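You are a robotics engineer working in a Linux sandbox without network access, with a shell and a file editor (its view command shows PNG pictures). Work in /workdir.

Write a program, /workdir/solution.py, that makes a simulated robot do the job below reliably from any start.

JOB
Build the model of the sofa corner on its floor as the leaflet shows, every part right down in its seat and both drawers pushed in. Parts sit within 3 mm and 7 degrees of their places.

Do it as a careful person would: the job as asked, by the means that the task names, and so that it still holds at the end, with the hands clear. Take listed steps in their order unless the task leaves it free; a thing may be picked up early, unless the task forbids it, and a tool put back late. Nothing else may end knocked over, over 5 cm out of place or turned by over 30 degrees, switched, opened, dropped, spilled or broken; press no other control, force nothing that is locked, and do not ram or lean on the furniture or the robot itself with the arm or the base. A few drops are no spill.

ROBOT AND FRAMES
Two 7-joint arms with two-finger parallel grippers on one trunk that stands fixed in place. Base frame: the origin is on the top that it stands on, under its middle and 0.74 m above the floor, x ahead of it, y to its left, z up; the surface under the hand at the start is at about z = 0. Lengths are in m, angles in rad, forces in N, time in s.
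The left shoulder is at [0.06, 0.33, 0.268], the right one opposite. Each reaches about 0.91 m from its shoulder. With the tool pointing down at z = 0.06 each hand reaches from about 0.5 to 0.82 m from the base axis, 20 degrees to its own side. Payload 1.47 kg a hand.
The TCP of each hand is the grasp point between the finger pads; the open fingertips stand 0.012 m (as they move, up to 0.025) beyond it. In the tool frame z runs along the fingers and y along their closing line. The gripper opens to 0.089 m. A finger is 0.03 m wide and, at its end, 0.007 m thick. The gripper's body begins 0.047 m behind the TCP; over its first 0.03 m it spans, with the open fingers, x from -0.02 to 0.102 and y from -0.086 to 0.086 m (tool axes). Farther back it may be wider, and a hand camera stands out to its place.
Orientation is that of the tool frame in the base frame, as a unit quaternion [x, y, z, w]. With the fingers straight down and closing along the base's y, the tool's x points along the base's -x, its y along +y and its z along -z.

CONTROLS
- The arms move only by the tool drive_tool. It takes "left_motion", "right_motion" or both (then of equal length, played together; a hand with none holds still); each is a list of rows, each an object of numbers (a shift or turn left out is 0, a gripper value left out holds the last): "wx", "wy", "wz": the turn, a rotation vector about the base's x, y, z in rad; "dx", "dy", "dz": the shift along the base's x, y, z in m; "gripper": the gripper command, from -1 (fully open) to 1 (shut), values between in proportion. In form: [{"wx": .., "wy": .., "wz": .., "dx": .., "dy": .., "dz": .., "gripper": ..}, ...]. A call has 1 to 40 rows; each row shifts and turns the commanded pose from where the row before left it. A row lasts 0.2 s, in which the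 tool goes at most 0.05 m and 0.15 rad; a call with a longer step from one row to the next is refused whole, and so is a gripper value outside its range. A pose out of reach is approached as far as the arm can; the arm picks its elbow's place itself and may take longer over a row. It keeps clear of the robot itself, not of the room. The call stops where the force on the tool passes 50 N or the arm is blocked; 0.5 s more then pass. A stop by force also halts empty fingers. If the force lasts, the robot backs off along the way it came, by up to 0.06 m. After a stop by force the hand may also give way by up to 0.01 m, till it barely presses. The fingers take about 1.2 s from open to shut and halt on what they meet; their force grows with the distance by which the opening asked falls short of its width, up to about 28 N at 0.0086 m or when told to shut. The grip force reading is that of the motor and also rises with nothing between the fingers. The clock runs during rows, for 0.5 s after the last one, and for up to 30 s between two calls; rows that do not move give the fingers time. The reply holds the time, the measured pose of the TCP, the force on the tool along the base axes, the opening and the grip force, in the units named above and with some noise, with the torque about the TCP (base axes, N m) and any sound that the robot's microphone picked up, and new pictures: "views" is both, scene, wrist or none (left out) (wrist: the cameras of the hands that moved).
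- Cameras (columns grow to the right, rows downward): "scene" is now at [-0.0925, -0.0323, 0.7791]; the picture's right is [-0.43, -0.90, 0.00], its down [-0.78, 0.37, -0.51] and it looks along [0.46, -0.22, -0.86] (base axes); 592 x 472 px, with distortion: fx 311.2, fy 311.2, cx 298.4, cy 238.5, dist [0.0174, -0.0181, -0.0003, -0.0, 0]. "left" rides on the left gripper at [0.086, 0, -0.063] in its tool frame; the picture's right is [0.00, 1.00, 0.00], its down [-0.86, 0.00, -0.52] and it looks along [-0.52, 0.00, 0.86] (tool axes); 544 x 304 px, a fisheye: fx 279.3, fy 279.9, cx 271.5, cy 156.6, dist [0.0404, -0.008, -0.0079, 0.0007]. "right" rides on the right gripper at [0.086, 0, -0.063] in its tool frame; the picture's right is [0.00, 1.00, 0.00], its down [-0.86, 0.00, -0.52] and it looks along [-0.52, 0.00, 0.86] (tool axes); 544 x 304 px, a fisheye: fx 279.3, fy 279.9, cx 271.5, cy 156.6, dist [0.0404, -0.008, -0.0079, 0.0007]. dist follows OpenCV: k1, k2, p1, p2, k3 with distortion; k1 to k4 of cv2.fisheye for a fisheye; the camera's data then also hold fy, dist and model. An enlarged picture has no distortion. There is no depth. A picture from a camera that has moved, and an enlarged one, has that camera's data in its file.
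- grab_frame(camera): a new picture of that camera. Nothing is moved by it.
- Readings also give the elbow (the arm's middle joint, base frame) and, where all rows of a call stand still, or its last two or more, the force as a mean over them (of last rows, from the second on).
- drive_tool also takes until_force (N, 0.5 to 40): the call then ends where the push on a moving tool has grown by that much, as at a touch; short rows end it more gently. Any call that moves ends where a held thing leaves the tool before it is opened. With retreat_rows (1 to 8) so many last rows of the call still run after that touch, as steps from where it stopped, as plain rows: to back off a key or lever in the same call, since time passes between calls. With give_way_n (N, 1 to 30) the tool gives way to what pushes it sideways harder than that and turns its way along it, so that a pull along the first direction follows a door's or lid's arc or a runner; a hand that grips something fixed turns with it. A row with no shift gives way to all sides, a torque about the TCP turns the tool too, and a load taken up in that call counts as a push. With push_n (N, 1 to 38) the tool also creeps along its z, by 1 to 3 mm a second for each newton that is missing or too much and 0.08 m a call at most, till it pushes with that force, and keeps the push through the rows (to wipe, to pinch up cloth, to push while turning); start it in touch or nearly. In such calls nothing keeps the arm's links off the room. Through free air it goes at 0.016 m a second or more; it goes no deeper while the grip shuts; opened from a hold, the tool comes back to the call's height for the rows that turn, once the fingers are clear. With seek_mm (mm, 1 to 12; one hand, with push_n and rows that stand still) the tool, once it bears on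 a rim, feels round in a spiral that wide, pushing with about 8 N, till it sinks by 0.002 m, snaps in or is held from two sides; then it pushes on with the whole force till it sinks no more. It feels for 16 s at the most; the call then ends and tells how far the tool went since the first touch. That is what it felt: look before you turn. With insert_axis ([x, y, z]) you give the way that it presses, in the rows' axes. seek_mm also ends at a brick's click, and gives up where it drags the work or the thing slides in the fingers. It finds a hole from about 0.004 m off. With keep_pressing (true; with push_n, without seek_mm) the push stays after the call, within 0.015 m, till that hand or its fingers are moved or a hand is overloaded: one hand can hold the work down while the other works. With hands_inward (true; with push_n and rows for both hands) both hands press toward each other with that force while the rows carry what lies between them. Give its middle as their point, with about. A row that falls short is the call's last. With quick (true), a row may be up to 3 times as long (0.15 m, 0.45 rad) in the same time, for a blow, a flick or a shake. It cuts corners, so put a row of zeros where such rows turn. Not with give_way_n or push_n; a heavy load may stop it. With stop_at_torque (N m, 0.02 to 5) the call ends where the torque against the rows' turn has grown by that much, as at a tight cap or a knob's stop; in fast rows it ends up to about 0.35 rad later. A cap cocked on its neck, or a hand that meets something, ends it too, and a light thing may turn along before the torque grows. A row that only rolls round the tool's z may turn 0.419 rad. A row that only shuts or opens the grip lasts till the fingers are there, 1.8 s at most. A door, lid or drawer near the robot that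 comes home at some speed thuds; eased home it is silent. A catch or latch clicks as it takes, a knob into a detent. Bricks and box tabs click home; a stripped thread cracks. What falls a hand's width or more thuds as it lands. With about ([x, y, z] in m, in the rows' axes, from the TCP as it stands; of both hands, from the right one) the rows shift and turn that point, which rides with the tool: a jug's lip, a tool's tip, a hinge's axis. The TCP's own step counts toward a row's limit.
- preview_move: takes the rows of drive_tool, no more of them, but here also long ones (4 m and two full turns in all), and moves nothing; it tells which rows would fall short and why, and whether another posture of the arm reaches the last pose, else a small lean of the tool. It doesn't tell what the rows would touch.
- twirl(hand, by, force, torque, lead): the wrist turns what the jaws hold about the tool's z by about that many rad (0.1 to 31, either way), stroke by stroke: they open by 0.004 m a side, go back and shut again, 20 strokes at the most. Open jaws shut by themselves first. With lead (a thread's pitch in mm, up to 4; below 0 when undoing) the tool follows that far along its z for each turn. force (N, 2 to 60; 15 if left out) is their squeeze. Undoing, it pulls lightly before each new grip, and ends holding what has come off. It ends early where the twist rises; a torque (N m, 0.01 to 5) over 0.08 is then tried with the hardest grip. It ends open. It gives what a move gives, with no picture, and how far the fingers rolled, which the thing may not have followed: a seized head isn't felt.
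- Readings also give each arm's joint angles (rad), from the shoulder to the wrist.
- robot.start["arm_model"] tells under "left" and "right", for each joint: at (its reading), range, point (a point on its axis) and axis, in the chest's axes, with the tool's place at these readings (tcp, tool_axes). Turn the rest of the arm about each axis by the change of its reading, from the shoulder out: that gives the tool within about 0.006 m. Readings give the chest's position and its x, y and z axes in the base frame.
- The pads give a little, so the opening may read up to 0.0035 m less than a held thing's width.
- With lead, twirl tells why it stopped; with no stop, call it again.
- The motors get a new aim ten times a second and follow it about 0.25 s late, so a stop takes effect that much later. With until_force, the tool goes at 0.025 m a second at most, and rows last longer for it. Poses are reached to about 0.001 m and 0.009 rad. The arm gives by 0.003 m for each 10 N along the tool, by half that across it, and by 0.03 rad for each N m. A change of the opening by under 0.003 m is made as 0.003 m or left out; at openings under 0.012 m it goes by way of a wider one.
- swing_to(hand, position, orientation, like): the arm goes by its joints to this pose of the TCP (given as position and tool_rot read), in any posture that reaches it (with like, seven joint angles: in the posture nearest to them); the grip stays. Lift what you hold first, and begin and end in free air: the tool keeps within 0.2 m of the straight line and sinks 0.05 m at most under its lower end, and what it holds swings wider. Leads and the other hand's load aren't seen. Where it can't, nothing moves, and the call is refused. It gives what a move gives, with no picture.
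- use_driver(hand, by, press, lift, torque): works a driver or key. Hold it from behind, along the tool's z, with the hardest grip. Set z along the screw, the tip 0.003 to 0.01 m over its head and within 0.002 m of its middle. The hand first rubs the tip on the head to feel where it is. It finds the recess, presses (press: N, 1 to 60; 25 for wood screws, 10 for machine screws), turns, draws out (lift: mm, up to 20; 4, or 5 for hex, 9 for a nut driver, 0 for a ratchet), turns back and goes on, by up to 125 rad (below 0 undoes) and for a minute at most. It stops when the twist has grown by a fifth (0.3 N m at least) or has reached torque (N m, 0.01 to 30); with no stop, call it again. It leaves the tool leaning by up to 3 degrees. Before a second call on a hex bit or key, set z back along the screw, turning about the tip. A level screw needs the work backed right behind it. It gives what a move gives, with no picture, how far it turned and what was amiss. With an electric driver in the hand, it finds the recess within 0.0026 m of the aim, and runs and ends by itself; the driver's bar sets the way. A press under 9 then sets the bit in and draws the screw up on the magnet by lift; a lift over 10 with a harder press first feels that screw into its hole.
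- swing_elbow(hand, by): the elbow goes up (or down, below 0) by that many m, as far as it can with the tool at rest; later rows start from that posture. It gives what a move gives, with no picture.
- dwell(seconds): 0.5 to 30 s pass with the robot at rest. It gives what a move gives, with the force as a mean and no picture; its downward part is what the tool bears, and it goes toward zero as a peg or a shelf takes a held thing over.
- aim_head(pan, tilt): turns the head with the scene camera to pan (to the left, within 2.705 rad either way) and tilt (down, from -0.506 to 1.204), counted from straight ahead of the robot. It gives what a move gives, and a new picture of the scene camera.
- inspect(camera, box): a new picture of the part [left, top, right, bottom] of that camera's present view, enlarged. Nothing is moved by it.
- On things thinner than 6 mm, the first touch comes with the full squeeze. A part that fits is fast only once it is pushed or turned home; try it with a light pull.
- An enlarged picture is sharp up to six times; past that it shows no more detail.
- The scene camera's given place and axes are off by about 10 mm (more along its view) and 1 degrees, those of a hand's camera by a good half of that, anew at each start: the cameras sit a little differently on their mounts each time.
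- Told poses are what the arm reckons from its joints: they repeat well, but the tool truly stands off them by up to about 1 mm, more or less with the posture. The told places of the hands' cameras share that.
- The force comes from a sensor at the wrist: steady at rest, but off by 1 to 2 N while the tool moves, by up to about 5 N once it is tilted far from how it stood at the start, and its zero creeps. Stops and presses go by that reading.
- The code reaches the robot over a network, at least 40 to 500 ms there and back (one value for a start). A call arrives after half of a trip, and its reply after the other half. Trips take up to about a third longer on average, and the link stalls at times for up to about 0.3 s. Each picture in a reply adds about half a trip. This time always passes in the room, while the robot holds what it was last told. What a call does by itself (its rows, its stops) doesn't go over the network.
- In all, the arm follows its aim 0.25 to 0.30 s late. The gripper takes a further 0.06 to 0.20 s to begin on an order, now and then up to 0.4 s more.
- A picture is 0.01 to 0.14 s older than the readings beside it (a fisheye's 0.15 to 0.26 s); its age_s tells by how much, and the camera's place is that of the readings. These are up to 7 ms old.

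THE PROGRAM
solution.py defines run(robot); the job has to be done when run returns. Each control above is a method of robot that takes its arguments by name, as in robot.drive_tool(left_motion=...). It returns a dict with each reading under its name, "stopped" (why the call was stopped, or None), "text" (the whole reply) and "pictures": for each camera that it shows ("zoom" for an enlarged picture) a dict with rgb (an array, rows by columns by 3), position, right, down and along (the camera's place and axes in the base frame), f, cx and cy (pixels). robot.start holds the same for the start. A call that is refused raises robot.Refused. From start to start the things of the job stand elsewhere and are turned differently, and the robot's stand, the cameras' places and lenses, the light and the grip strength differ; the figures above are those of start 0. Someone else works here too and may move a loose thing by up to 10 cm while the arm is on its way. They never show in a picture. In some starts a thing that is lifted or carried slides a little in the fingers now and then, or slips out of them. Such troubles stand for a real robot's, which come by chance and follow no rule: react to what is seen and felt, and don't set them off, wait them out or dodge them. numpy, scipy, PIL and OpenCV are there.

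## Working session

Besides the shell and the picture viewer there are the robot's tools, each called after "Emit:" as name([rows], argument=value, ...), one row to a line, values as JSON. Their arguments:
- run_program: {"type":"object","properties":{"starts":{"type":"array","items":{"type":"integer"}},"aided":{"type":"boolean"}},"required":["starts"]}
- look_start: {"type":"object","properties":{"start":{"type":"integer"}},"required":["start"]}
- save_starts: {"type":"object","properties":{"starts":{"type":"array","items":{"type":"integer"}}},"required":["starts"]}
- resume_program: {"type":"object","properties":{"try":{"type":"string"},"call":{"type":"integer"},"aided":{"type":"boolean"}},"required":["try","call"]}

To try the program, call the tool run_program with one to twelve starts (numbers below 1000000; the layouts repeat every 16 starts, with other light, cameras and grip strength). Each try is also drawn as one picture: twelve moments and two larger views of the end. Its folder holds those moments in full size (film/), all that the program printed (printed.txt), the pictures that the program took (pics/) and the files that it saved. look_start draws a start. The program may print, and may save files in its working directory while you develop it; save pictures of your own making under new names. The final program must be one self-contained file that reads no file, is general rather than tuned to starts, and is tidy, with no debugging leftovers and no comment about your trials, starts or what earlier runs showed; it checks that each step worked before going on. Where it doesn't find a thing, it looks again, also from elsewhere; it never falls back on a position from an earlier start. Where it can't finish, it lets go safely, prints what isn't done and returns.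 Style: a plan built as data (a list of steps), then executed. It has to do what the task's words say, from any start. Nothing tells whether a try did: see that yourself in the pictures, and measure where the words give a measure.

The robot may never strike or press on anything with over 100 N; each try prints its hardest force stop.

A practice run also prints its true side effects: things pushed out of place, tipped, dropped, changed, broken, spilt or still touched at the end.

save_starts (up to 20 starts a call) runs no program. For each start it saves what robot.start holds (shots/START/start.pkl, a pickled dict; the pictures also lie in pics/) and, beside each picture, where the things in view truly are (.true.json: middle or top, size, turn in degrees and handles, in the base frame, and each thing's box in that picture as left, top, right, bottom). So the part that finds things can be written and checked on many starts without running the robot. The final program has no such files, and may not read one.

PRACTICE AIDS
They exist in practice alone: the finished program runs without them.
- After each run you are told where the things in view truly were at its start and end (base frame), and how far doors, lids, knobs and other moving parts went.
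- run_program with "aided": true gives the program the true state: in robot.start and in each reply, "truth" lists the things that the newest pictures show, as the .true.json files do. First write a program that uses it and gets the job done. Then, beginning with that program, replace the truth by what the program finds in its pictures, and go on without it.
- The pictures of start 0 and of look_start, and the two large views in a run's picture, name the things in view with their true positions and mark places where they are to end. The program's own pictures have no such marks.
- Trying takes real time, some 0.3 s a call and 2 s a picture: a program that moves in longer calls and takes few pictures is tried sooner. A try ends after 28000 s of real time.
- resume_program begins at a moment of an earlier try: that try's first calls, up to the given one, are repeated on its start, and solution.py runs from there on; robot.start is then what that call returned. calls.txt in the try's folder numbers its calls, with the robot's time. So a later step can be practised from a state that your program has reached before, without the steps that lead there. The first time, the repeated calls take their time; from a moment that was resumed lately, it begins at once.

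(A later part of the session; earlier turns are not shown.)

View /workdir/pics/scenes0.png

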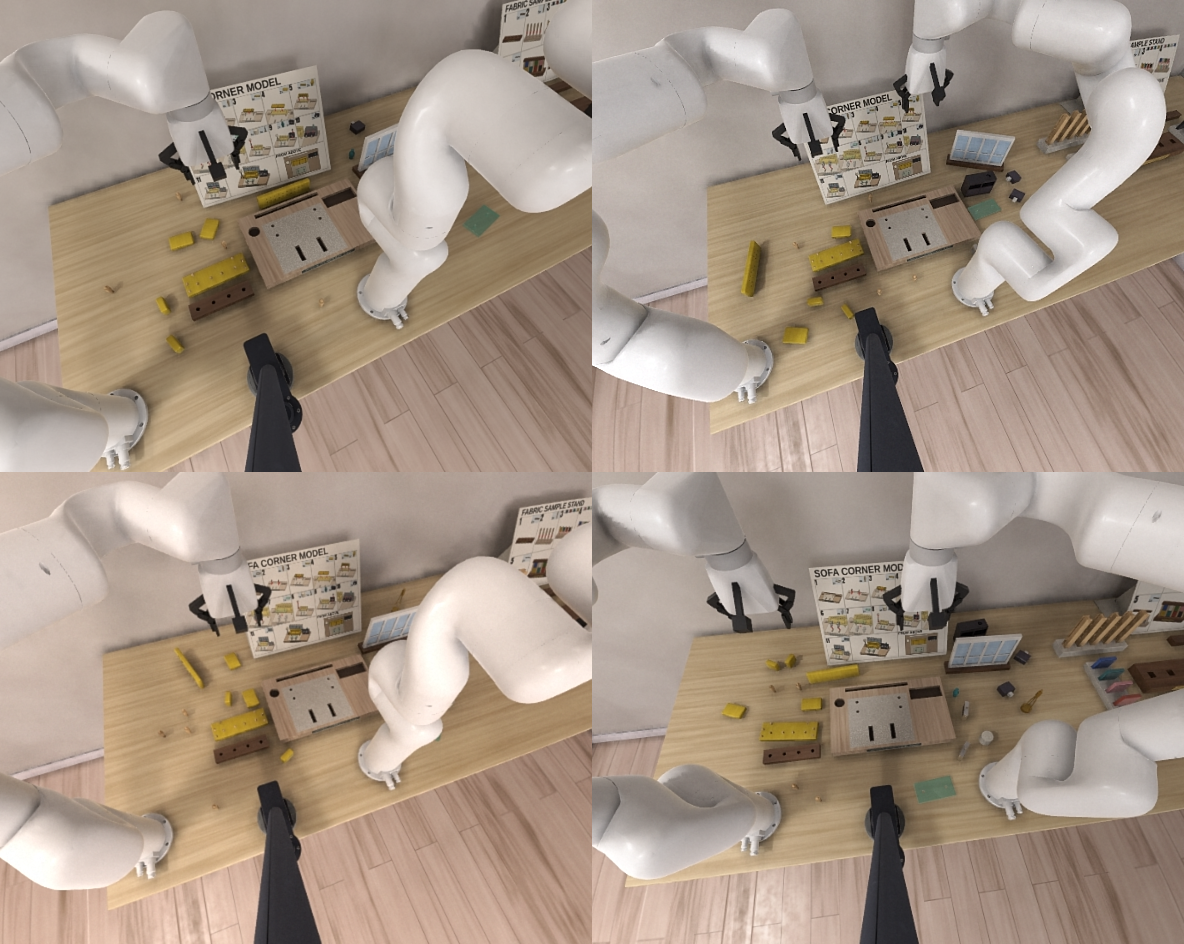

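View /workdir/pics/scenes1.png

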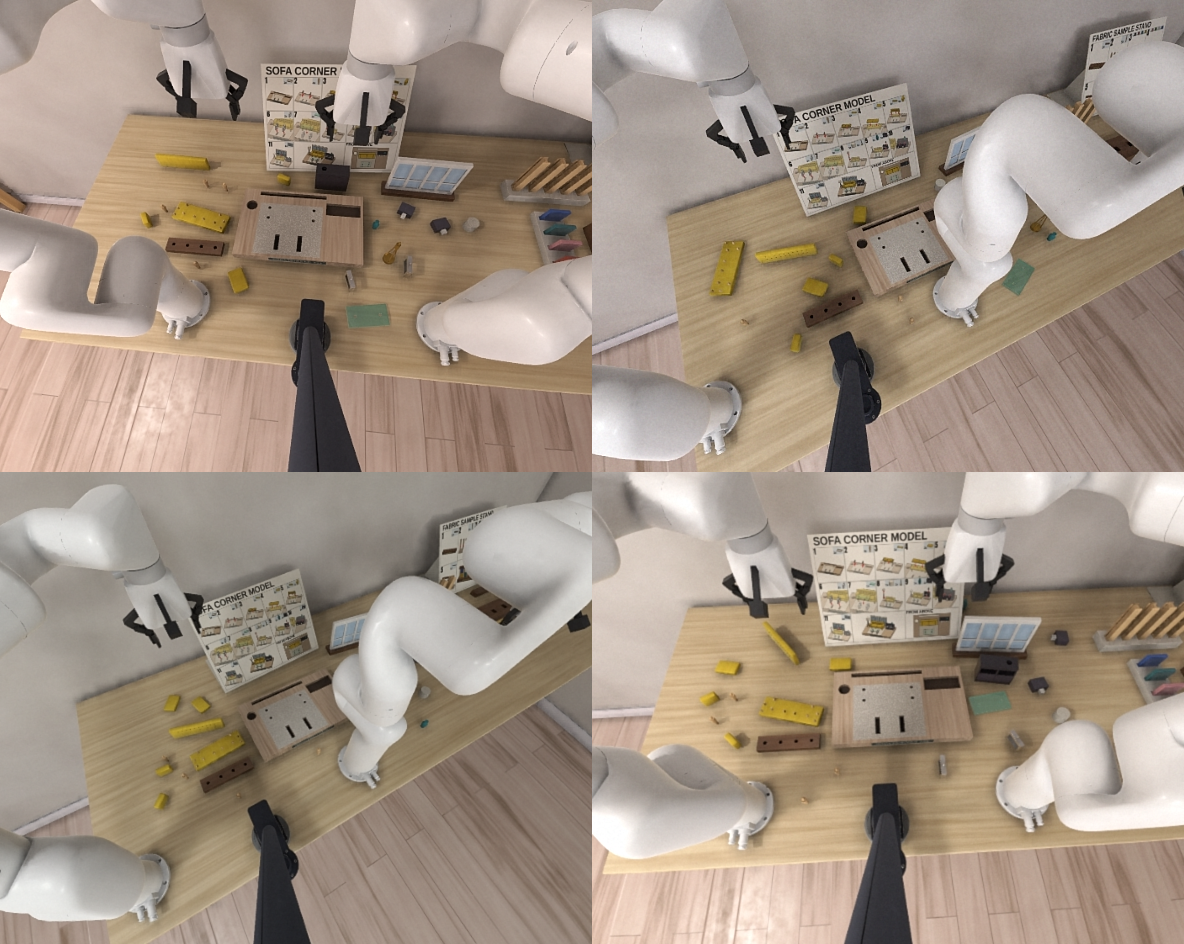

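View /workdir/pics/scenes2.png

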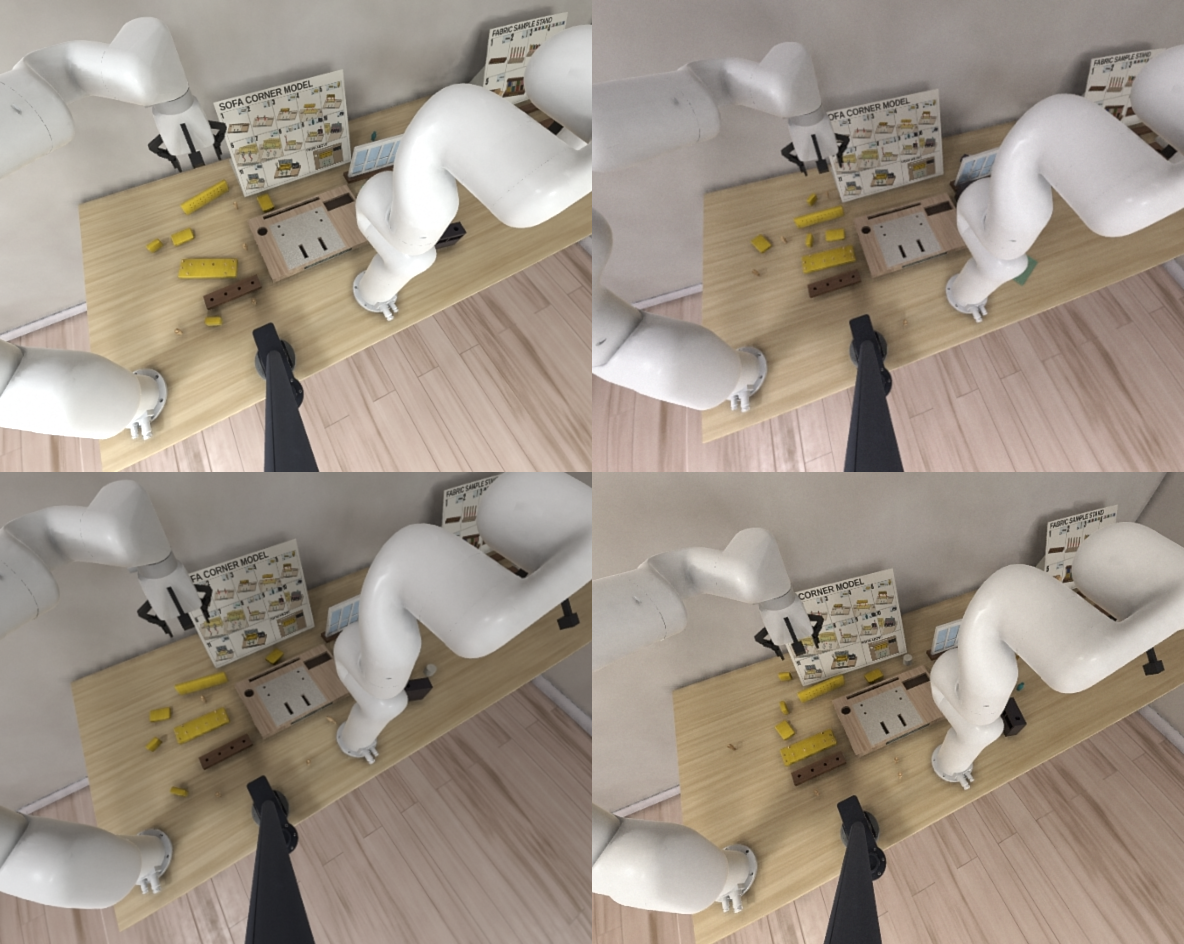

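View /workdir/pics/scenes3.png

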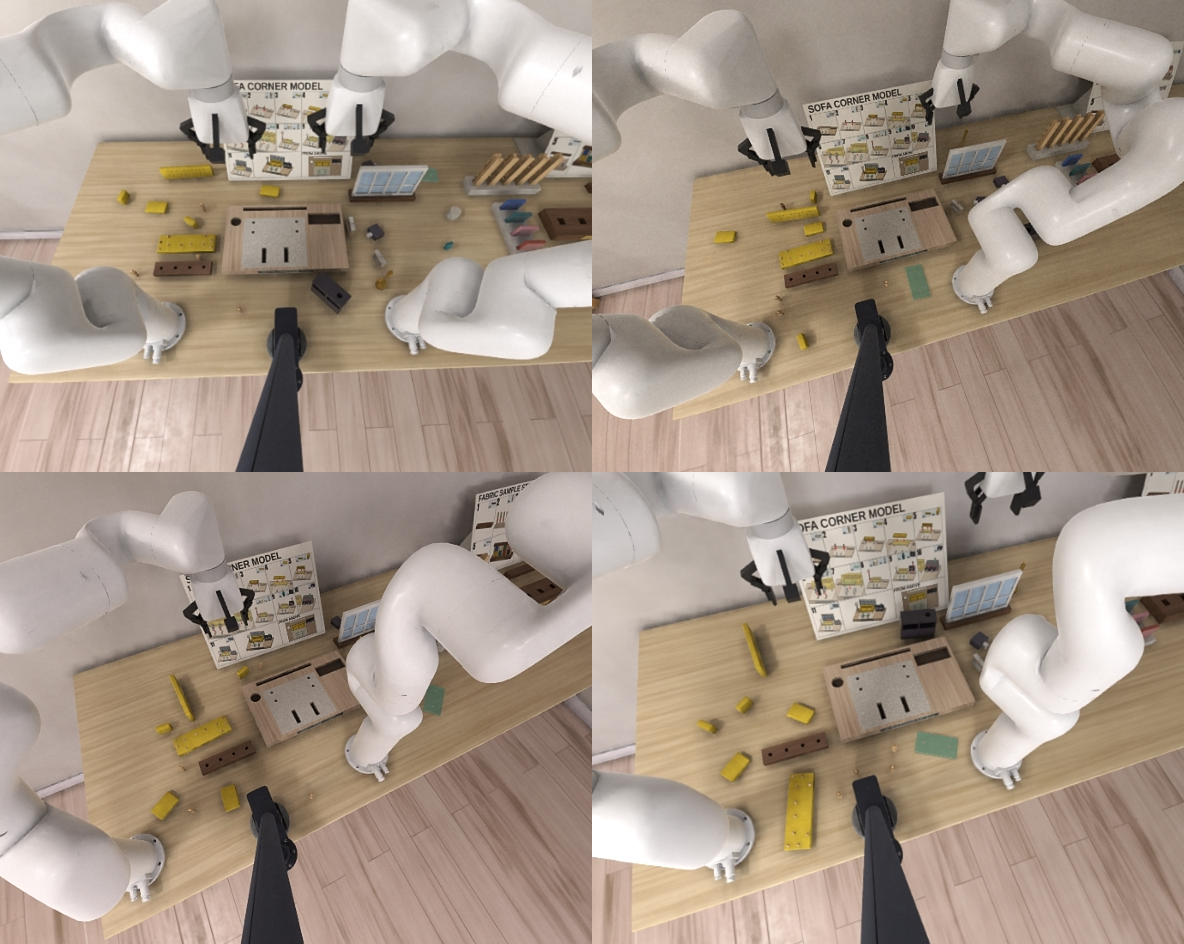

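```bash
cd /workdir && cat > solution.py <<'EOF'
import numpy as np
def run(robot):
    print([m for m in dir(robot) if not m.startswith('_')])
    t=robot.start.get('truth')
    print(type(t)); 
    if t:
        for x in t: print(x)
    r=robot.drive_tool(left_motion=[dict(dy=0.04,dz=0.02)]*6, right_motion=[dict(dy=-0.05,dz=0.025)]*6, views='both')
    print(r['text'])
    r=robot.aim_head(pan=0.05,tilt=0.75)
    print(r['text'])
    p=r['pictures']['scene']
    def proj(P):
        d=np.array(P)-p['position']; z=d@p['along']
        return p['cx']+p['f']*(d@p['right'])/z, p['cy']+p['f']*(d@p['down'])/z
    c=proj([0.61,0.0,0.13]); print(c)
    u,v=int(c[0]),int(c[1])
    r=robot.inspect(camera='scene',box=[u-100,v-75,u+100,v+75]); print(r['text'], r['pictures']['zoom']['rgb'].shape)
    for x in r.get('truth',[]): print(x)
    for du in (-90,-30,30):
        for dv in (-60,-20,20):
            r=robot.inspect(camera='scene',box=[u+du,v+dv,u+du+66,v+dv+50])
    print({k:v for k,v in r['pictures']['zoom'].items() if k!='rgb'}, r['pictures']['zoom']['rgb'].shape)
EOF
```

```text
(no output)
```

Emit:
run_program(starts=[4], aided=true)

```text
start 4: the program crashed; ended at 0 s after 1 calls; force stops 0; side effects: none; picture: runs/003_start4/film.png
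truly, at the start (base frame, m): model sofa leg middle [0.425, 0.297, 0.02], turned 161.0 degrees; model sofa leg middle [0.332, 0.465, 0.02], turned -76.0 degrees; model sofa leg middle [0.435, 0.361, 0.02], turned -34.0 degrees; model sofa leg middle [0.161, 0.322, 0.02], turned -122.0 degrees; model sofa base middle [0.318, 0.351, 0.012], turned -103.0 degrees; model seat pad middle [0.206, 0.516, 0.007], turned 77.0 degrees; model armrest middle [0.29, 0.507, 0.016], turned 122.0 degrees; model seat pad middle [0.133, 0.204, 0.007], turned -151.0 degrees; model armrest middle [0.473, 0.117, 0.016], turned 160.0 degrees; model sofa back middle [0.508, 0.452, 0.025], turned 88.0 degrees; model table trestle middle [0.153, -0.095, 0.025], turned -75.0 degrees; model table trestle middle [0.208, -0.25, 0.025], turned -94.0 degrees; model table top middle [0.069, -0.144, 0.005], turned 99.0 degrees; model lamp stand middle [0.234, -0.205, 0.056], turned -166.0 degrees; model lampshade middle [0.361, -0.447, 0.014], turned -4.0 degrees; model sideboard middle [0.477, -0.032, 0.039], turned 89.0 degrees
truly, at the end (base frame, m): model sofa leg middle [0.425, 0.297, 0.02], turned 161.0 degrees; model sofa leg middle [0.332, 0.465, 0.02], turned -76.0 degrees; model sofa leg middle [0.435, 0.361, 0.02], turned -34.0 degrees; model sofa leg middle [0.161, 0.322, 0.02], turned -122.0 degrees; model sofa base middle [0.318, 0.351, 0.012], turned -103.0 degrees; model seat pad middle [0.206, 0.516, 0.007], turned 77.0 degrees; model armrest middle [0.29, 0.507, 0.016], turned 122.0 degrees; model seat pad middle [0.133, 0.204, 0.007], turned -151.0 degrees; model armrest middle [0.473, 0.117, 0.016], turned 160.0 degrees; model sofa back middle [0.508, 0.452, 0.025],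 turned 88.0 degrees; model table trestle middle [0.153, -0.095, 0.025], turned -75.0 degrees; model table trestle middle [0.208, -0.25, 0.025], turned -94.0 degrees; model table top middle [0.069, -0.144, 0.005], turned 99.0 degrees; model lamp stand middle [0.234, -0.205, 0.056], turned -166.0 degrees; model lampshade middle [0.361, -0.447, 0.014], turned -4.0 degrees; model sideboard middle [0.477, -0.032, 0.039], turned 89.0 degrees
.161, 0.322, 0.02], 'size': [0.013, 0.013, 0.039], 'yaw': -122.0, 'tilt': 0, 'foot_top_z': [0.0, 0.039]}
{'name': 'model sofa base', 'centre': [0.318, 0.351, 0.012], 'size': [0.168, 0.058, 0.024], 'yaw': -103.0, 'tilt': 0, 'foot_top_z': [0.0, 0.024]}
{'name': 'model seat pad', 'centre': [0.206, 0.516, 0.007], 'size': [0.064, 0.041, 0.014], 'yaw': 77.0, 'tilt': 0, 'foot_top_z': [0.0, 0.014]}
{'name': 'model armrest', 'centre': [0.29, 0.507, 0.016], 'size': [0.017, 0.041, 0.032], 'yaw': 122.0, 'tilt': 0, 'foot_top_z': [0.0, 0.032]}
{'name': 'model seat pad', 'centre': [0.133, 0.204, 0.007], 'size': [0.064, 0.041, 0.014], 'yaw': -151.0, 'tilt': 0, 'foot_top_z': [0.0, 0.014]}
{'name': 'model armrest', 'centre': [0.473, 0.117, 0.016], 'size': [0.017, 0.041, 0.032], 'yaw': 160.0, 'tilt': 0, 'foot_top_z': [0.0, 0.032]}
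{'name': 'model sofa back', 'centre': [0.508, 0.452, 0.025], 'size': [0.168, 0.015, 0.05], 'yaw': 88.0, 'tilt': 0, 'foot_top_z': [0.0, 0.05]}
{'name': 'model table trestle', 'centre': [0.153, -0.095, 0.025], 'size': [0.012, 0.048, 0.05], 'yaw': -75.0, 'tilt': 0, 'foot_top_z': [0.0, 0.05]}
{'name': 'model table trestle', 'centre': [0.208, -0.25, 0.025], 'size': [0.012, 0.048, 0.05], 'yaw': -94.0, 'tilt': 0, 'foot_top_z': [0.0, 0.05]}
{'name': 'model table top', 'centre': [0.069, -0.144, 0.005], 'size': [0.104, 0.054, 0.009], 'yaw': 99.0, 'tilt': 0, 'foot_top_z': [0.0, 0.009]}
{'name': 'model lamp stand', 'centre': [0.234, -0.205, 0.056], 'size': [0.032, 0.032, 0.112], 'yaw': -166.0, 'tilt': 0, 'foot_top_z': [0.0, 0.112]}
{'name': 'model lampshade', 'centre': [0.361, -0.447, 0.014], 'size': [0.035, 0.035, 0.027], 'yaw': -4.0, 'tilt': 0, 'foot_top_z': [0.0, 0.027]}
{'name': 'model sideboard', 'centre': [0.477, -0.032, 0.039], 'size': [0.1, 0.04, 0.078], 'yaw': 89.0, 'tilt': 0, 'foot_top_z': [0.0, 0.078]}
Traceback (most recent call last):
  File "solution.py", line 8, in run
    r=robot.drive_tool(left_motion=[dict(dy=0.04,dz=0.02)]*6, right_motion=[dict(dy=-0.05,dz=0.025)]*6, views='both')
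Refused: row 1 steps farther than a row can; nothing moved
```

```bash
cd /workdir && sed -i 's/dict(dy=-0.05,dz=0.025)/dict(dy=-0.04,dz=0.025)/' solution.py && sed -i 's/    if t:/    if 0:/' solution.py && head -c 600 runs/003_start4/printed.txt
```

```text
['Refused', 'start']
<class 'list'>
{'name': 'model sofa leg', 'centre': [0.425, 0.297, 0.02], 'size': [0.013, 0.013, 0.039], 'yaw': 161.0, 'tilt': 0, 'foot_top_z': [0.0, 0.039]}
{'name': 'model sofa leg', 'centre': [0.332, 0.465, 0.02], 'size': [0.013, 0.013, 0.039], 'yaw': -76.0, 'tilt': 0, 'foot_top_z': [0.0, 0.039]}
{'name': 'model sofa leg', 'centre': [0.435, 0.361, 0.02], 'size': [0.013, 0.013, 0.039], 'yaw': -34.0, 'tilt': 0, 'foot_top_z': [0.0, 0.039]}
{'name': 'model sofa leg', 'centre': [0.161, 0.322, 0.02], 'size': [0.013, 0.013, 0.039], 'yaw': -122.0, 'tilt': 0, 'foot_top_z': [0.0,
```

Emit:
run_program(starts=[4], aided=true)

```text
start 4: the program ran to its end; ended at 7 s after 12 calls; force stops 0; side effects: none; picture: runs/004_start4/film.png
truly, at the start (base frame, m): model sofa leg middle [0.425, 0.297, 0.02], turned 161.0 degrees; model sofa leg middle [0.332, 0.465, 0.02], turned -76.0 degrees; model sofa leg middle [0.435, 0.361, 0.02], turned -34.0 degrees; model sofa leg middle [0.161, 0.322, 0.02], turned -122.0 degrees; model sofa base middle [0.318, 0.351, 0.012], turned -103.0 degrees; model seat pad middle [0.206, 0.516, 0.007], turned 77.0 degrees; model armrest middle [0.29, 0.507, 0.016], turned 122.0 degrees; model seat pad middle [0.133, 0.204, 0.007], turned -151.0 degrees; model armrest middle [0.473, 0.117, 0.016], turned 160.0 degrees; model sofa back middle [0.508, 0.452, 0.025], turned 88.0 degrees; model table trestle middle [0.153, -0.095, 0.025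], turned -75.0 degrees; model table trestle middle [0.208, -0.25, 0.025], turned -94.0 degrees; model table top middle [0.069, -0.144, 0.005], turned 99.0 degrees; model lamp stand middle [0.234, -0.205, 0.056], turned -166.0 degrees; model lampshade middle [0.361, -0.447, 0.014], turned -4.0 degrees; model sideboard middle [0.477, -0.032, 0.039], turned 89.0 degrees
truly, at the end (base frame, m): model sofa leg middle [0.425, 0.297, 0.02], turned 161.0 degrees; model sofa leg middle [0.332, 0.465, 0.02], turned -76.0 degrees; model sofa leg middle [0.435, 0.361, 0.02], turned -34.0 degrees; model sofa leg middle [0.161, 0.322, 0.02], turned -122.0 degrees; model sofa base middle [0.318, 0.351, 0.012], turned -103.0 degrees; model seat pad middle [0.206, 0.516, 0.007], turned 77.0 degrees; model armrest middle [0.29, 0.507, 0.016], turned 122.0 degrees; model seat pad middle [0.133, 0.204, 0.007], turned -151.0 degrees; model armrest middle [0.473, 0.117, 0.016], turned 160.0 degrees; model sofa back middle [0.508, 0.452, 0.025], turned 88.0 degrees; model table trestle middle [0.153, -0.095, 0.025], turned -75.0 degrees; model table trestle middle [0.208, -0.25, 0.025], turned -94.0 degrees; model table top middle [0.069, -0.144, 0.005], turned 99.0 degrees; model lamp stand middle [0.234, -0.205, 0.056], turned -166.0 degrees; model lampshade middle [0.361, -0.447, 0.014], turned -4.0 degrees; model sideboard middle [0.477, -0.032, 0.039], turned 89.0 degrees
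ze': [0.013, 0.013, 0.039], 'yaw': 161.0, 'tilt': 0, 'foot_top_z': [0.0, 0.039]}
{'name': 'model sofa leg', 'centre': [0.332, 0.465, 0.02], 'size': [0.013, 0.013, 0.039], 'yaw': -76.0, 'tilt': 0, 'foot_top_z': [0.0, 0.039]}
{'name': 'model sofa leg', 'centre': [0.435, 0.361, 0.02], 'size': [0.013, 0.013, 0.039], 'yaw': -34.0, 'tilt': 0, 'foot_top_z': [0.0, 0.039]}
{'name': 'model sofa leg', 'centre': [0.161, 0.322, 0.02], 'size': [0.013, 0.013, 0.039], 'yaw': -122.0, 'tilt': 0, 'foot_top_z': [0.0, 0.039]}
{'name': 'model sofa base', 'centre': [0.318, 0.351, 0.012], 'size': [0.168, 0.058, 0.024], 'yaw': -103.0, 'tilt': 0, 'foot_top_z': [0.0, 0.024]}
{'name': 'model seat pad', 'centre': [0.206, 0.516, 0.007], 'size': [0.064, 0.041, 0.014], 'yaw': 77.0, 'tilt': 0, 'foot_top_z': [0.0, 0.014]}
{'name': 'model armrest', 'centre': [0.29, 0.507, 0.016], 'size': [0.017, 0.041, 0.032], 'yaw': 122.0, 'tilt': 0, 'foot_top_z': [0.0, 0.032]}
{'name': 'model seat pad', 'centre': [0.133, 0.204, 0.007], 'size': [0.064, 0.041, 0.014], 'yaw': -151.0, 'tilt': 0, 'foot_top_z': [0.0, 0.014]}
{'name': 'model armrest', 'centre': [0.473, 0.117, 0.016], 'size': [0.017, 0.041, 0.032], 'yaw': 160.0, 'tilt': 0, 'foot_top_z': [0.0, 0.032]}
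{'name': 'model sofa back', 'centre': [0.508, 0.452, 0.025], 'size': [0.168, 0.015, 0.05], 'yaw': 88.0, 'tilt': 0, 'foot_top_z': [0.0, 0.05]}
{'name': 'model table trestle', 'centre': [0.153, -0.095, 0.025], 'size': [0.012, 0.048, 0.05], 'yaw': -75.0, 'tilt': 0, 'foot_top_z': [0.0, 0.05]}
{'name': 'model table trestle', 'centre': [0.208, -0.25, 0.025], 'size': [0.012, 0.048, 0.05], 'yaw': -94.0, 'tilt': 0, 'foot_top_z': [0.0, 0.05]}
{'name': 'model table top', 'centre': [0.069, -0.144, 0.005], 'size': [0.104, 0.054, 0.009], 'yaw': 99.0, 'tilt': 0, 'foot_top_z': [0.0, 0.009]}
{'name': 'model lamp stand', 'centre': [0.234, -0.205, 0.056], 'size': [0.032, 0.032, 0.112], 'yaw': -166.0, 'tilt': 0, 'foot_top_z': [0.0, 0.112]}
{'name': 'model lampshade', 'centre': [0.361, -0.447, 0.014], 'size': [0.035, 0.035, 0.027], 'yaw': -4.0, 'tilt': 0, 'foot_top_z': [0.0, 0.027]}
{'name': 'model sideboard', 'centre': [0.477, -0.032, 0.039], 'size': [0.1, 0.04, 0.078], 'yaw': 89.0, 'tilt': 0, 'foot_top_z': [0.0, 0.078]}
{'position': array([-0.0662,  0.0048,  0.8036]), 'right': array([ 0.0517, -0.9987,  0.    ]), 'down': array([-0.6814, -0.0353, -0.731 ]), 'along': array([ 0.73  ,  0.0378, -0.6824]), 'f': 2613.9, 'cx': -374.1, 'cy': -251.5, 'age_s': 0.08} (476, 592, 3)
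```

```bash
cd /workdir && ls runs/004_start4 runs/004_start4/*/; cat runs/004_start4/calls.txt; head -60 runs/004_start4/printed.txt | cut -c1-300
```

```text
runs/004_start4:
calls.txt
film
film.png
pics
printed.txt
solution.py

runs/004_start4/film/:
00_0s.png
01_0s.png
02_2s.png
03_2s.png
04_2s.png
05_2s.png
06_4s.png
07_4s.png
08_4s.png
09_4s.png
10_7s.png
11_7s.png

runs/004_start4/pics/:
000_left.json
000_left.png
000_right.json
000_right.png
000_scene.json
000_scene.png
001_left.json
001_left.png
001_right.json
001_right.png
001_scene.json
001_scene.png
002_scene.json
002_scene.png
003_zoom.json
003_zoom.png
004_zoom.json
004_zoom.png
005_zoom.json
005_zoom.png
006_zoom.json
006_zoom.png
007_zoom.json
007_zoom.png
008_zoom.json
008_zoom.png
009_zoom.json
009_zoom.png
010_zoom.json
010_zoom.png
011_zoom.json
011_zoom.png
012_zoom.json
012_zoom.png
1 2.0 s drive_tool
2 3.8 s aim_head
3 4.1 s inspect
4 4.4 s inspect
5 4.7 s inspect
6 5.0 s inspect
7 5.2 s inspect
8 5.6 s inspect
9 5.8 s inspect
10 6.2 s inspect
11 6.4 s inspect
12 6.7 s inspect
['Refused', 'start']
<class 'list'>
time_s: 2.0
left_position: [0.3935, 0.4835, 0.4586]
left_tool_rot: [0.0, 1.0, -0.002, 0.002]
left_ft_force: [0.5, 0.4, -0.6]
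left_ft_torque: [-0.05, 0.07, 0.0]
left_finger_gap: 0.0888
left_grip_force: 0.2
left_joint angles: [1.307, -0.857, -0.845, 1.592, -0.7, 2.077, -2.859]
left_elbow: [0.0459, 0.5319, 0.4858]
right_position: [0.3857, -0.2981, 0.4535]
right_tool_rot: [0.001, 1.0, 0.001, 0.0]
right_ft_force: [-0.4, 0.3, -0.2]
right_ft_torque: [-0.04, -0.05, 0.0]
right_finger_gap: 0.0888
right_grip_force: 0.0
right_joint angles: [0.466, -0.431, -0.25, 1.785, -0.103, 1.775, -2.923]
right_elbow: [-0.0018, -0.3759, 0.5552]
left joints allow a turn about the tool's z of: [0.524, -6.283]
right joints allow a turn about the tool's z of: [6.283, -0.175]
chest position: [0.0, -0.0001, 0.268]
chest axes: [[1.0, 0.0, 0.0], [0.0, 1.0, 0.0], [0.0, 0.0, 1.0]]
head pan, tilt: [0.108, 1.122]
time_s: 3.8
left_position: [0.3937, 0.4831, 0.4585]
left_tool_rot: [0.0, 1.0, -0.001, 0.001]
left_ft_force: [0.4, 0.2, -0.6]
left_ft_torque: [-0.03, 0.06, 0.0]
left_finger_gap: 0.0888
left_grip_force: 0.1
left_joint angles: [1.307, -0.855, -0.843, 1.593, -0.702, 2.077, -2.859]
left_elbow: [0.0461, 0.532, 0.4872]
right_position: [0.3859, -0.2976, 0.4532]
right_tool_rot: [0.0, 1.0, 0.0, -0.001]
right_ft_force: [-0.5, 0.3, -0.1]
right_ft_torque: [-0.03, -0.07, 0.0]
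right_finger_gap: 0.0888
right_grip_force: 0.1
right_joint angles: [0.466, -0.429, -0.248, 1.785, -0.105, 1.775, -2.922]
right_elbow: [-0.0021, -0.3761, 0.5561]
chest position: [0.0, -0.0001, 0.268]
chest axes: [[1.0, 0.0, 0.0], [0.0, 1.0, 0.0], [0.0, 0.0, 1.0]]
head pan, tilt: [0.052, 0.75]
(np.float64(310.5206562479934), np.float64(248.15711403058538))
2.97 times; it has an f, cx and cy of its own (476, 592, 3)
{'name': 'model sofa leg', 'centre': [0.425, 0.297, 0.02], 'size': [0.013, 0.013, 0.039], 'yaw': 161.0, 'tilt': 0, 'foot_top_z': [0.0, 0.039]}
{'name': 'model sofa leg', 'centre': [0.332, 0.465, 0.02], 'size': [0.013, 0.013, 0.039], 'yaw': -76.0, 'tilt': 0, 'foot_top_z': [0.0, 0.039]}
{'name': 'model sofa leg', 'centre': [0.435, 0.361, 0.02], 'size': [0.013, 0.013, 0.039], 'yaw': -34.0, 'tilt': 0, 'foot_top_z': [0.0, 0.039]}
{'name': 'model sofa leg', 'centre': [0.161, 0.322, 0.02], 'size': [0.013, 0.013, 0.039], 'yaw': -122.0, 'tilt': 0, 'foot_top_z': [0.0, 0.039]}
{'name': 'model sofa base', 'centre': [0.318, 0.351, 0.012], 'size': [0.168, 0.058, 0.024], 'yaw': -103.0, 'tilt': 0, 'foot_top_z': [0.0, 0.024]}
{'name': 'model seat pad', 'centre': [0.206, 0.516, 0.007], 'size': [0.064, 0.041, 0.014], 'yaw': 77.0, 'tilt': 0, 'foot_top_z': [0.0, 0.014]}
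{'name': 'model armrest', 'centre': [0.29, 0.507, 0.016], 'size': [0.017, 0.041, 0.032], 'yaw': 122.0, 'tilt': 0, 'foot_top_z': [0.0, 0.032]}
{'name': 'model seat pad', 'centre': [0.133, 0.204, 0.007], 'size': [0.064, 0.041, 0.014], 'yaw': -151.0, 'tilt': 0, 'foot_top_z': [0.0, 0.014]}
{'name': 'model armrest', 'centre': [0.473, 0.117, 0.016], 'size': [0.017, 0.041, 0.032], 'yaw': 160.0, 'tilt': 0, 'foot_top_z': [0.0, 0.032]}
{'name': 'model sofa back', 'centre': [0.508, 0.452, 0.025], 'size': [0.168, 0.015, 0.05], 'yaw': 88.0, 'tilt': 0, 'foot_top_z': [0.0, 0.05]}
{'name': 'model table trestle', 'centre': [0.153, -0.095, 0.025], 'size': [0.012, 0.048, 0.05], 'yaw': -75.0, 'tilt': 0, 'foot_top_z': [0.0, 0.05]}
{'name': 'model table trestle', 'centre': [0.208, -0.25, 0.025], 'size': [0.012, 0.048, 0.05], 'yaw': -94.0, 'tilt': 0, 'foot_top_z': [0.0, 0.05]}
{'name': 'model table top', 'centre': [0.069, -0.144, 0.005], 'size': [0.104, 0.054, 0.009], 'yaw': 99.0, 'tilt': 0, 'foot_top_z': [0.0, 0.009]}
{'name': 'model lamp stand', 'centre': [0.234, -0.205, 0.056], 'size': [0.032, 0.032, 0.112], 'yaw': -166.0, 'tilt': 0, 'foot_top_z': [0.0, 0.112]}
```

View /workdir/runs/004_start4/film.png

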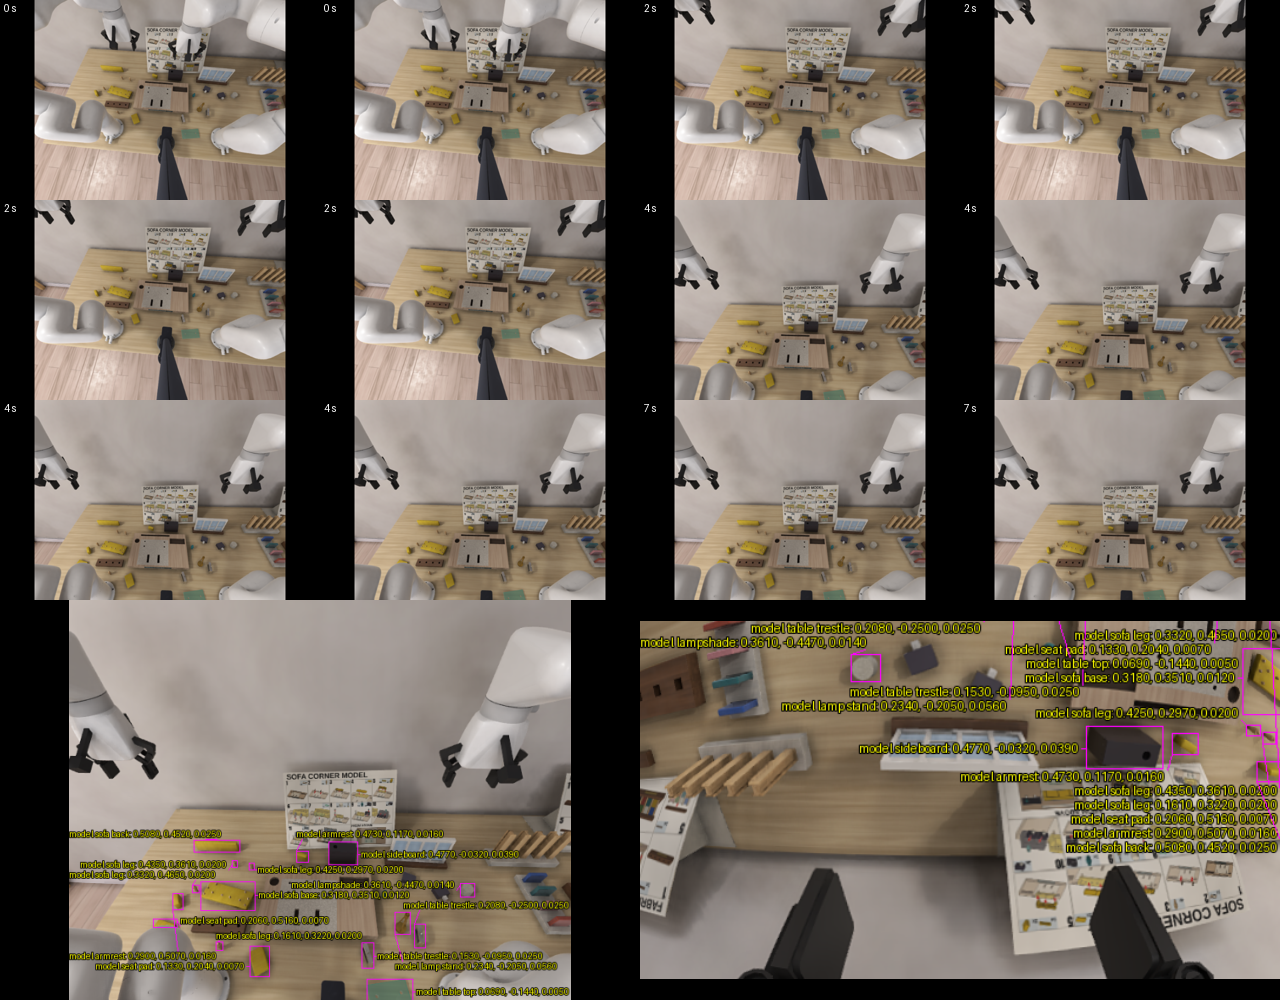

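View /workdir/runs/004_start4/pics/003_zoom.png

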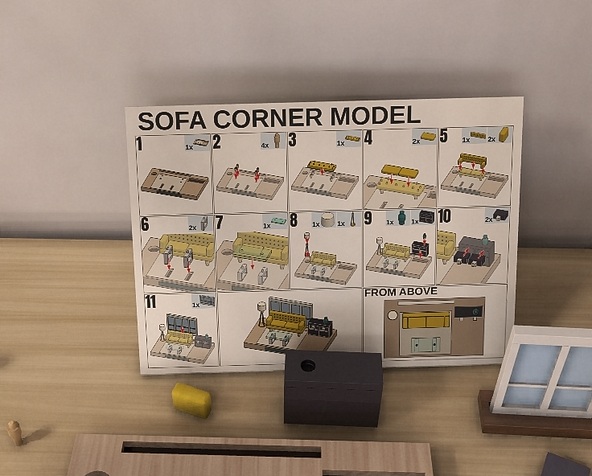

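View /workdir/runs/004_start4/pics/008_zoom.png

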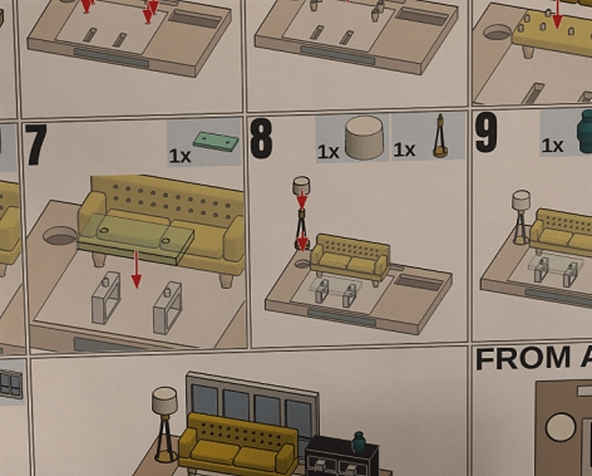

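```bash
mkdir -p /workdir/dev && cd /workdir && cat > dev/base.py <<'EOF'
import numpy as np, cv2, pickle
from scipy.spatial.transform import Rotation as Rot
def down(yaw, tilt=0.0):
    return Rot.from_euler('z',yaw)*Rot.from_euler('y',-tilt)*Rot.from_quat([0,1,0,0])
class Dev:
    def __init__(s,robot):
        s.robot=robot; s.r=robot.start; s.pics=dict(robot.start.get('pictures',{})); s.n=0
    def call(s,name,**k):
        r=getattr(s.robot,name)(**k)
        if 'left_position' in r: s.r=r
        s.pics.update(r.get('pictures',{}))
        if r.get('stopped'): print('STOPPED',name,r['stopped'])
        return r
    def pose(s,h): return np.array(s.r[h+'_position']), Rot.from_quat(s.r[h+'_tool_rot'])
    def rows(s,h,p,R,step=0.045,grip=None):
        p0,R0=s.pose(h); d=np.array(p)-p0; w=(R*R0.inv()).as_rotvec()
        n=int(max(1,np.ceil(np.linalg.norm(d)/step),np.ceil(np.linalg.norm(w)/0.14)))
        row=dict(zip(('dx','dy','dz','wx','wy','wz'),map(float,np.r_[d,w]/n)))
        if grip is not None: row['gripper']=grip
        return [row]*n
    def move(s,h,p,R,step=0.045,grip=None,**k):
        rows=s.rows(h,p,R,step,grip)
        for i in range(0,len(rows),40):
            r=s.call('drive_tool',**{h+'_motion':rows[i:i+40]},**k)
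        return r
    def proj(s,pic,P):
        d=np.array(P,float)-pic['position']; x,y,z=d@pic['right'],d@pic['down'],d@pic['along']
        if pic.get('model')=='fisheye':
            r=np.hypot(x,y); t=np.arctan2(r,z); k=pic['dist']; td=t*(1+k[0]*t**2+k[1]*t**4+k[2]*t**6+k[3]*t**8)
            return pic['cx']+pic['f']*td*x/r, pic['cy']+pic['fy']*td*y/r
        return pic['cx']+pic['f']*x/z, pic['cy']+pic['f']*y/z
    def zoom(s,cam,P,zf=6):
        pic=s.pics[cam]; u,v=s.proj(pic,P); H,W=pic['rgb'].shape[:2]
        w,h=W/zf,H/zf
        l=int(np.clip(u-w/2,0,W-w)); t=int(np.clip(v-h/2,0,H-h))
        return s.call('inspect',camera=cam,box=[l,t,int(l+w),int(t+h)])['pictures']['zoom']
EOF
cat dev/base.py > solution.py; cat >> solution.py <<'EOF'
def run(robot):
    d=Dev(robot)
    d.move('left',[0.40,-0.10,0.33],down(0,0.2),views='wrist')
    d.move('left',[0.42,-0.15,0.30],down(0,0.45),views='wrist')
    print(d.r['text'])
    for t in (60,120,180,240):
        for l in (90,180,270,360):
            d.call('inspect',camera='left',box=[l-10,t-60,l+110,t+8])
EOF
```

```text
(no output)
```

Emit:
run_program(starts=[8])

```text
start 8: the program ran to its end; ended at 10 s after 18 calls; force stops 0; side effects: none; picture: runs/005_start8/film.png
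truly, at the start (base frame, m): model sofa leg middle [0.17, 0.207, 0.02], turned 166.0 degrees; model sofa leg middle [0.496, -0.056, 0.02], turned 74.0 degrees; model sofa leg middle [0.165, -0.001, 0.02], turned 58.0 degrees; model sofa leg middle [0.336, -0.034, 0.02], turned 161.0 degrees; model sofa base middle [0.32, 0.089, 0.012], turned 66.0 degrees; model seat pad middle [0.459, 0.136, 0.007], turned 93.0 degrees; model armrest middle [0.16, 0.116, 0.016], turned -22.0 degrees; model seat pad middle [0.477, -0.152, 0.007], turned 1.0 degrees; model armrest middle [0.456, 0.219, 0.016], turned 19.0 degrees; model sofa back middle [0.567, 0.027, 0.025], turned -74.0 degrees; model table trestle middle [0.235, -0.47, 0.025], turned -77.0 degrees; model table trestle middle [0.159, -0.467, 0.025], turned -54.0 degrees; model table top middle [0.379, -0.538, 0.005], turned -90.0 degrees; model lamp stand middle [0.291, -0.567, 0.056], turned -53.0 degrees; model lampshade middle [0.214, -0.618, 0.014], turned 13.0 degrees; model sideboard middle [0.114, -0.592, 0.039], turned -100.0 degrees
truly, at the end (base frame, m): model sofa leg middle [0.17, 0.207, 0.02], turned 166.0 degrees; model sofa leg middle [0.496, -0.056, 0.02], turned 74.0 degrees; model sofa leg middle [0.165, -0.001, 0.02], turned 58.0 degrees; model sofa leg middle [0.336, -0.034, 0.02], turned 161.0 degrees; model sofa base middle [0.32, 0.089, 0.012], turned 66.0 degrees; model seat pad middle [0.459, 0.136, 0.007], turned 93.0 degrees; model armrest middle [0.16, 0.116, 0.016], turned -22.0 degrees; model seat pad middle [0.477, -0.152, 0.007], turned 1.0 degrees; model armrest middle [0.456, 0.219, 0.016], turned 19.0 degrees; model sofa back middle [0.567, 0.027, 0.025], turned -74.0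 degrees; model table trestle middle [0.235, -0.47, 0.025], turned -77.0 degrees; model table trestle middle [0.159, -0.467, 0.025], turned -54.0 degrees; model table top middle [0.379, -0.538, 0.005], turned -90.0 degrees; model lamp stand middle [0.291, -0.567, 0.056], turned -53.0 degrees; model lampshade middle [0.214, -0.618, 0.014], turned 13.0 degrees; model sideboard middle [0.114, -0.592, 0.039], turned -100.0 degrees
time_s: 2.9
left_position: [0.4191, -0.1499, 0.2992]
left_tool_rot: [0.001, 0.975, 0.004, 0.224]
left_ft_force: [-0.4, -0.2, 0.3]
left_ft_torque: [0.02, -0.04, -0.02]
left_finger_gap: 0.0887
left_grip_force: 0.1
left_joint angles: [0.763, 0.25, 0.342, 1.635, -0.543, 1.114, -1.85]
left_elbow: [0.1351, 0.2341, 0.5399]
right_position: [0.0932, -0.7292, 0.2914]
right_tool_rot: [0.0, 1.0, 0.0, 0.0]
right_ft_force: [0.1, -0.1, 0.1]
right_ft_torque: [0.01, 0.01, 0.0]
right_finger_gap: 0.0887
right_grip_force: 0.1
right_joint angles: [-1.445, -0.264, -0.038, 2.133, -0.01, 1.274, 1.663]
right_elbow: [0.0552, -0.305, 0.5651]
left joints allow a turn about the tool's z of: [1.222, -4.887]
chest position: [0.0001, -0.0001, 0.2679]
chest axes: [[1.0, 0.0, 0.0], [0.0, 1.0, 0.0], [0.0, 0.0, 1.0]]
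head pan, tilt: [-0.426, 1.054]
```

```bash
cd /workdir && cat > dev/mont.py <<'EOF'
import sys,cv2,numpy as np
# usage: mont.py out cols scale [rot] files...
out,cols,sc=sys.argv[1],int(sys.argv[2]),float(sys.argv[3]); fs=sys.argv[4:]
rot=False
if fs[0]=='rot': rot=True; fs=fs[1:]
ims=[cv2.imread(f) for f in fs]
if rot: ims=[i[::-1,::-1].copy() for i in ims]
H=max(i.shape[0] for i in ims); W=max(i.shape[1] for i in ims)
rows=-(-len(ims)//cols); M=np.zeros((rows*H,cols*W,3),np.uint8)
for k,i in enumerate(ims):
    cv2.putText(i,fs[k].split('/')[-1][:-4],(3,14),0,0.45,(0,0,255),1)
    M[k//cols*H:k//cols*H+i.shape[0],k%cols*W:k%cols*W+i.shape[1]]=i
if sc!=1: M=cv2.resize(M,None,fx=sc,fy=sc,interpolation=cv2.INTER_AREA if sc<1 else cv2.INTER_CUBIC)
cv2.imwrite(out,M)
EOF
R=runs/005_start8/pics; python3 dev/mont.py pics/m.png 4 0.7 rot $(ls -r $R/*zoom.png); python3 dev/mont.py pics/m2.png 2 1 rot $R/001_left.png $R/002_left.png; cat $R/003_zoom.json
```

```text
{"position": [0.3154, -0.1498, 0.318], "right": [0.0016, 1.0, 0.0079], "down": [0.5442, -0.0076, 0.839], "along": [0.839, 0.003, -0.5441], "f": 849.8, "cx": 772.7, "cy": 728.7, "age_s": 0.246}
```

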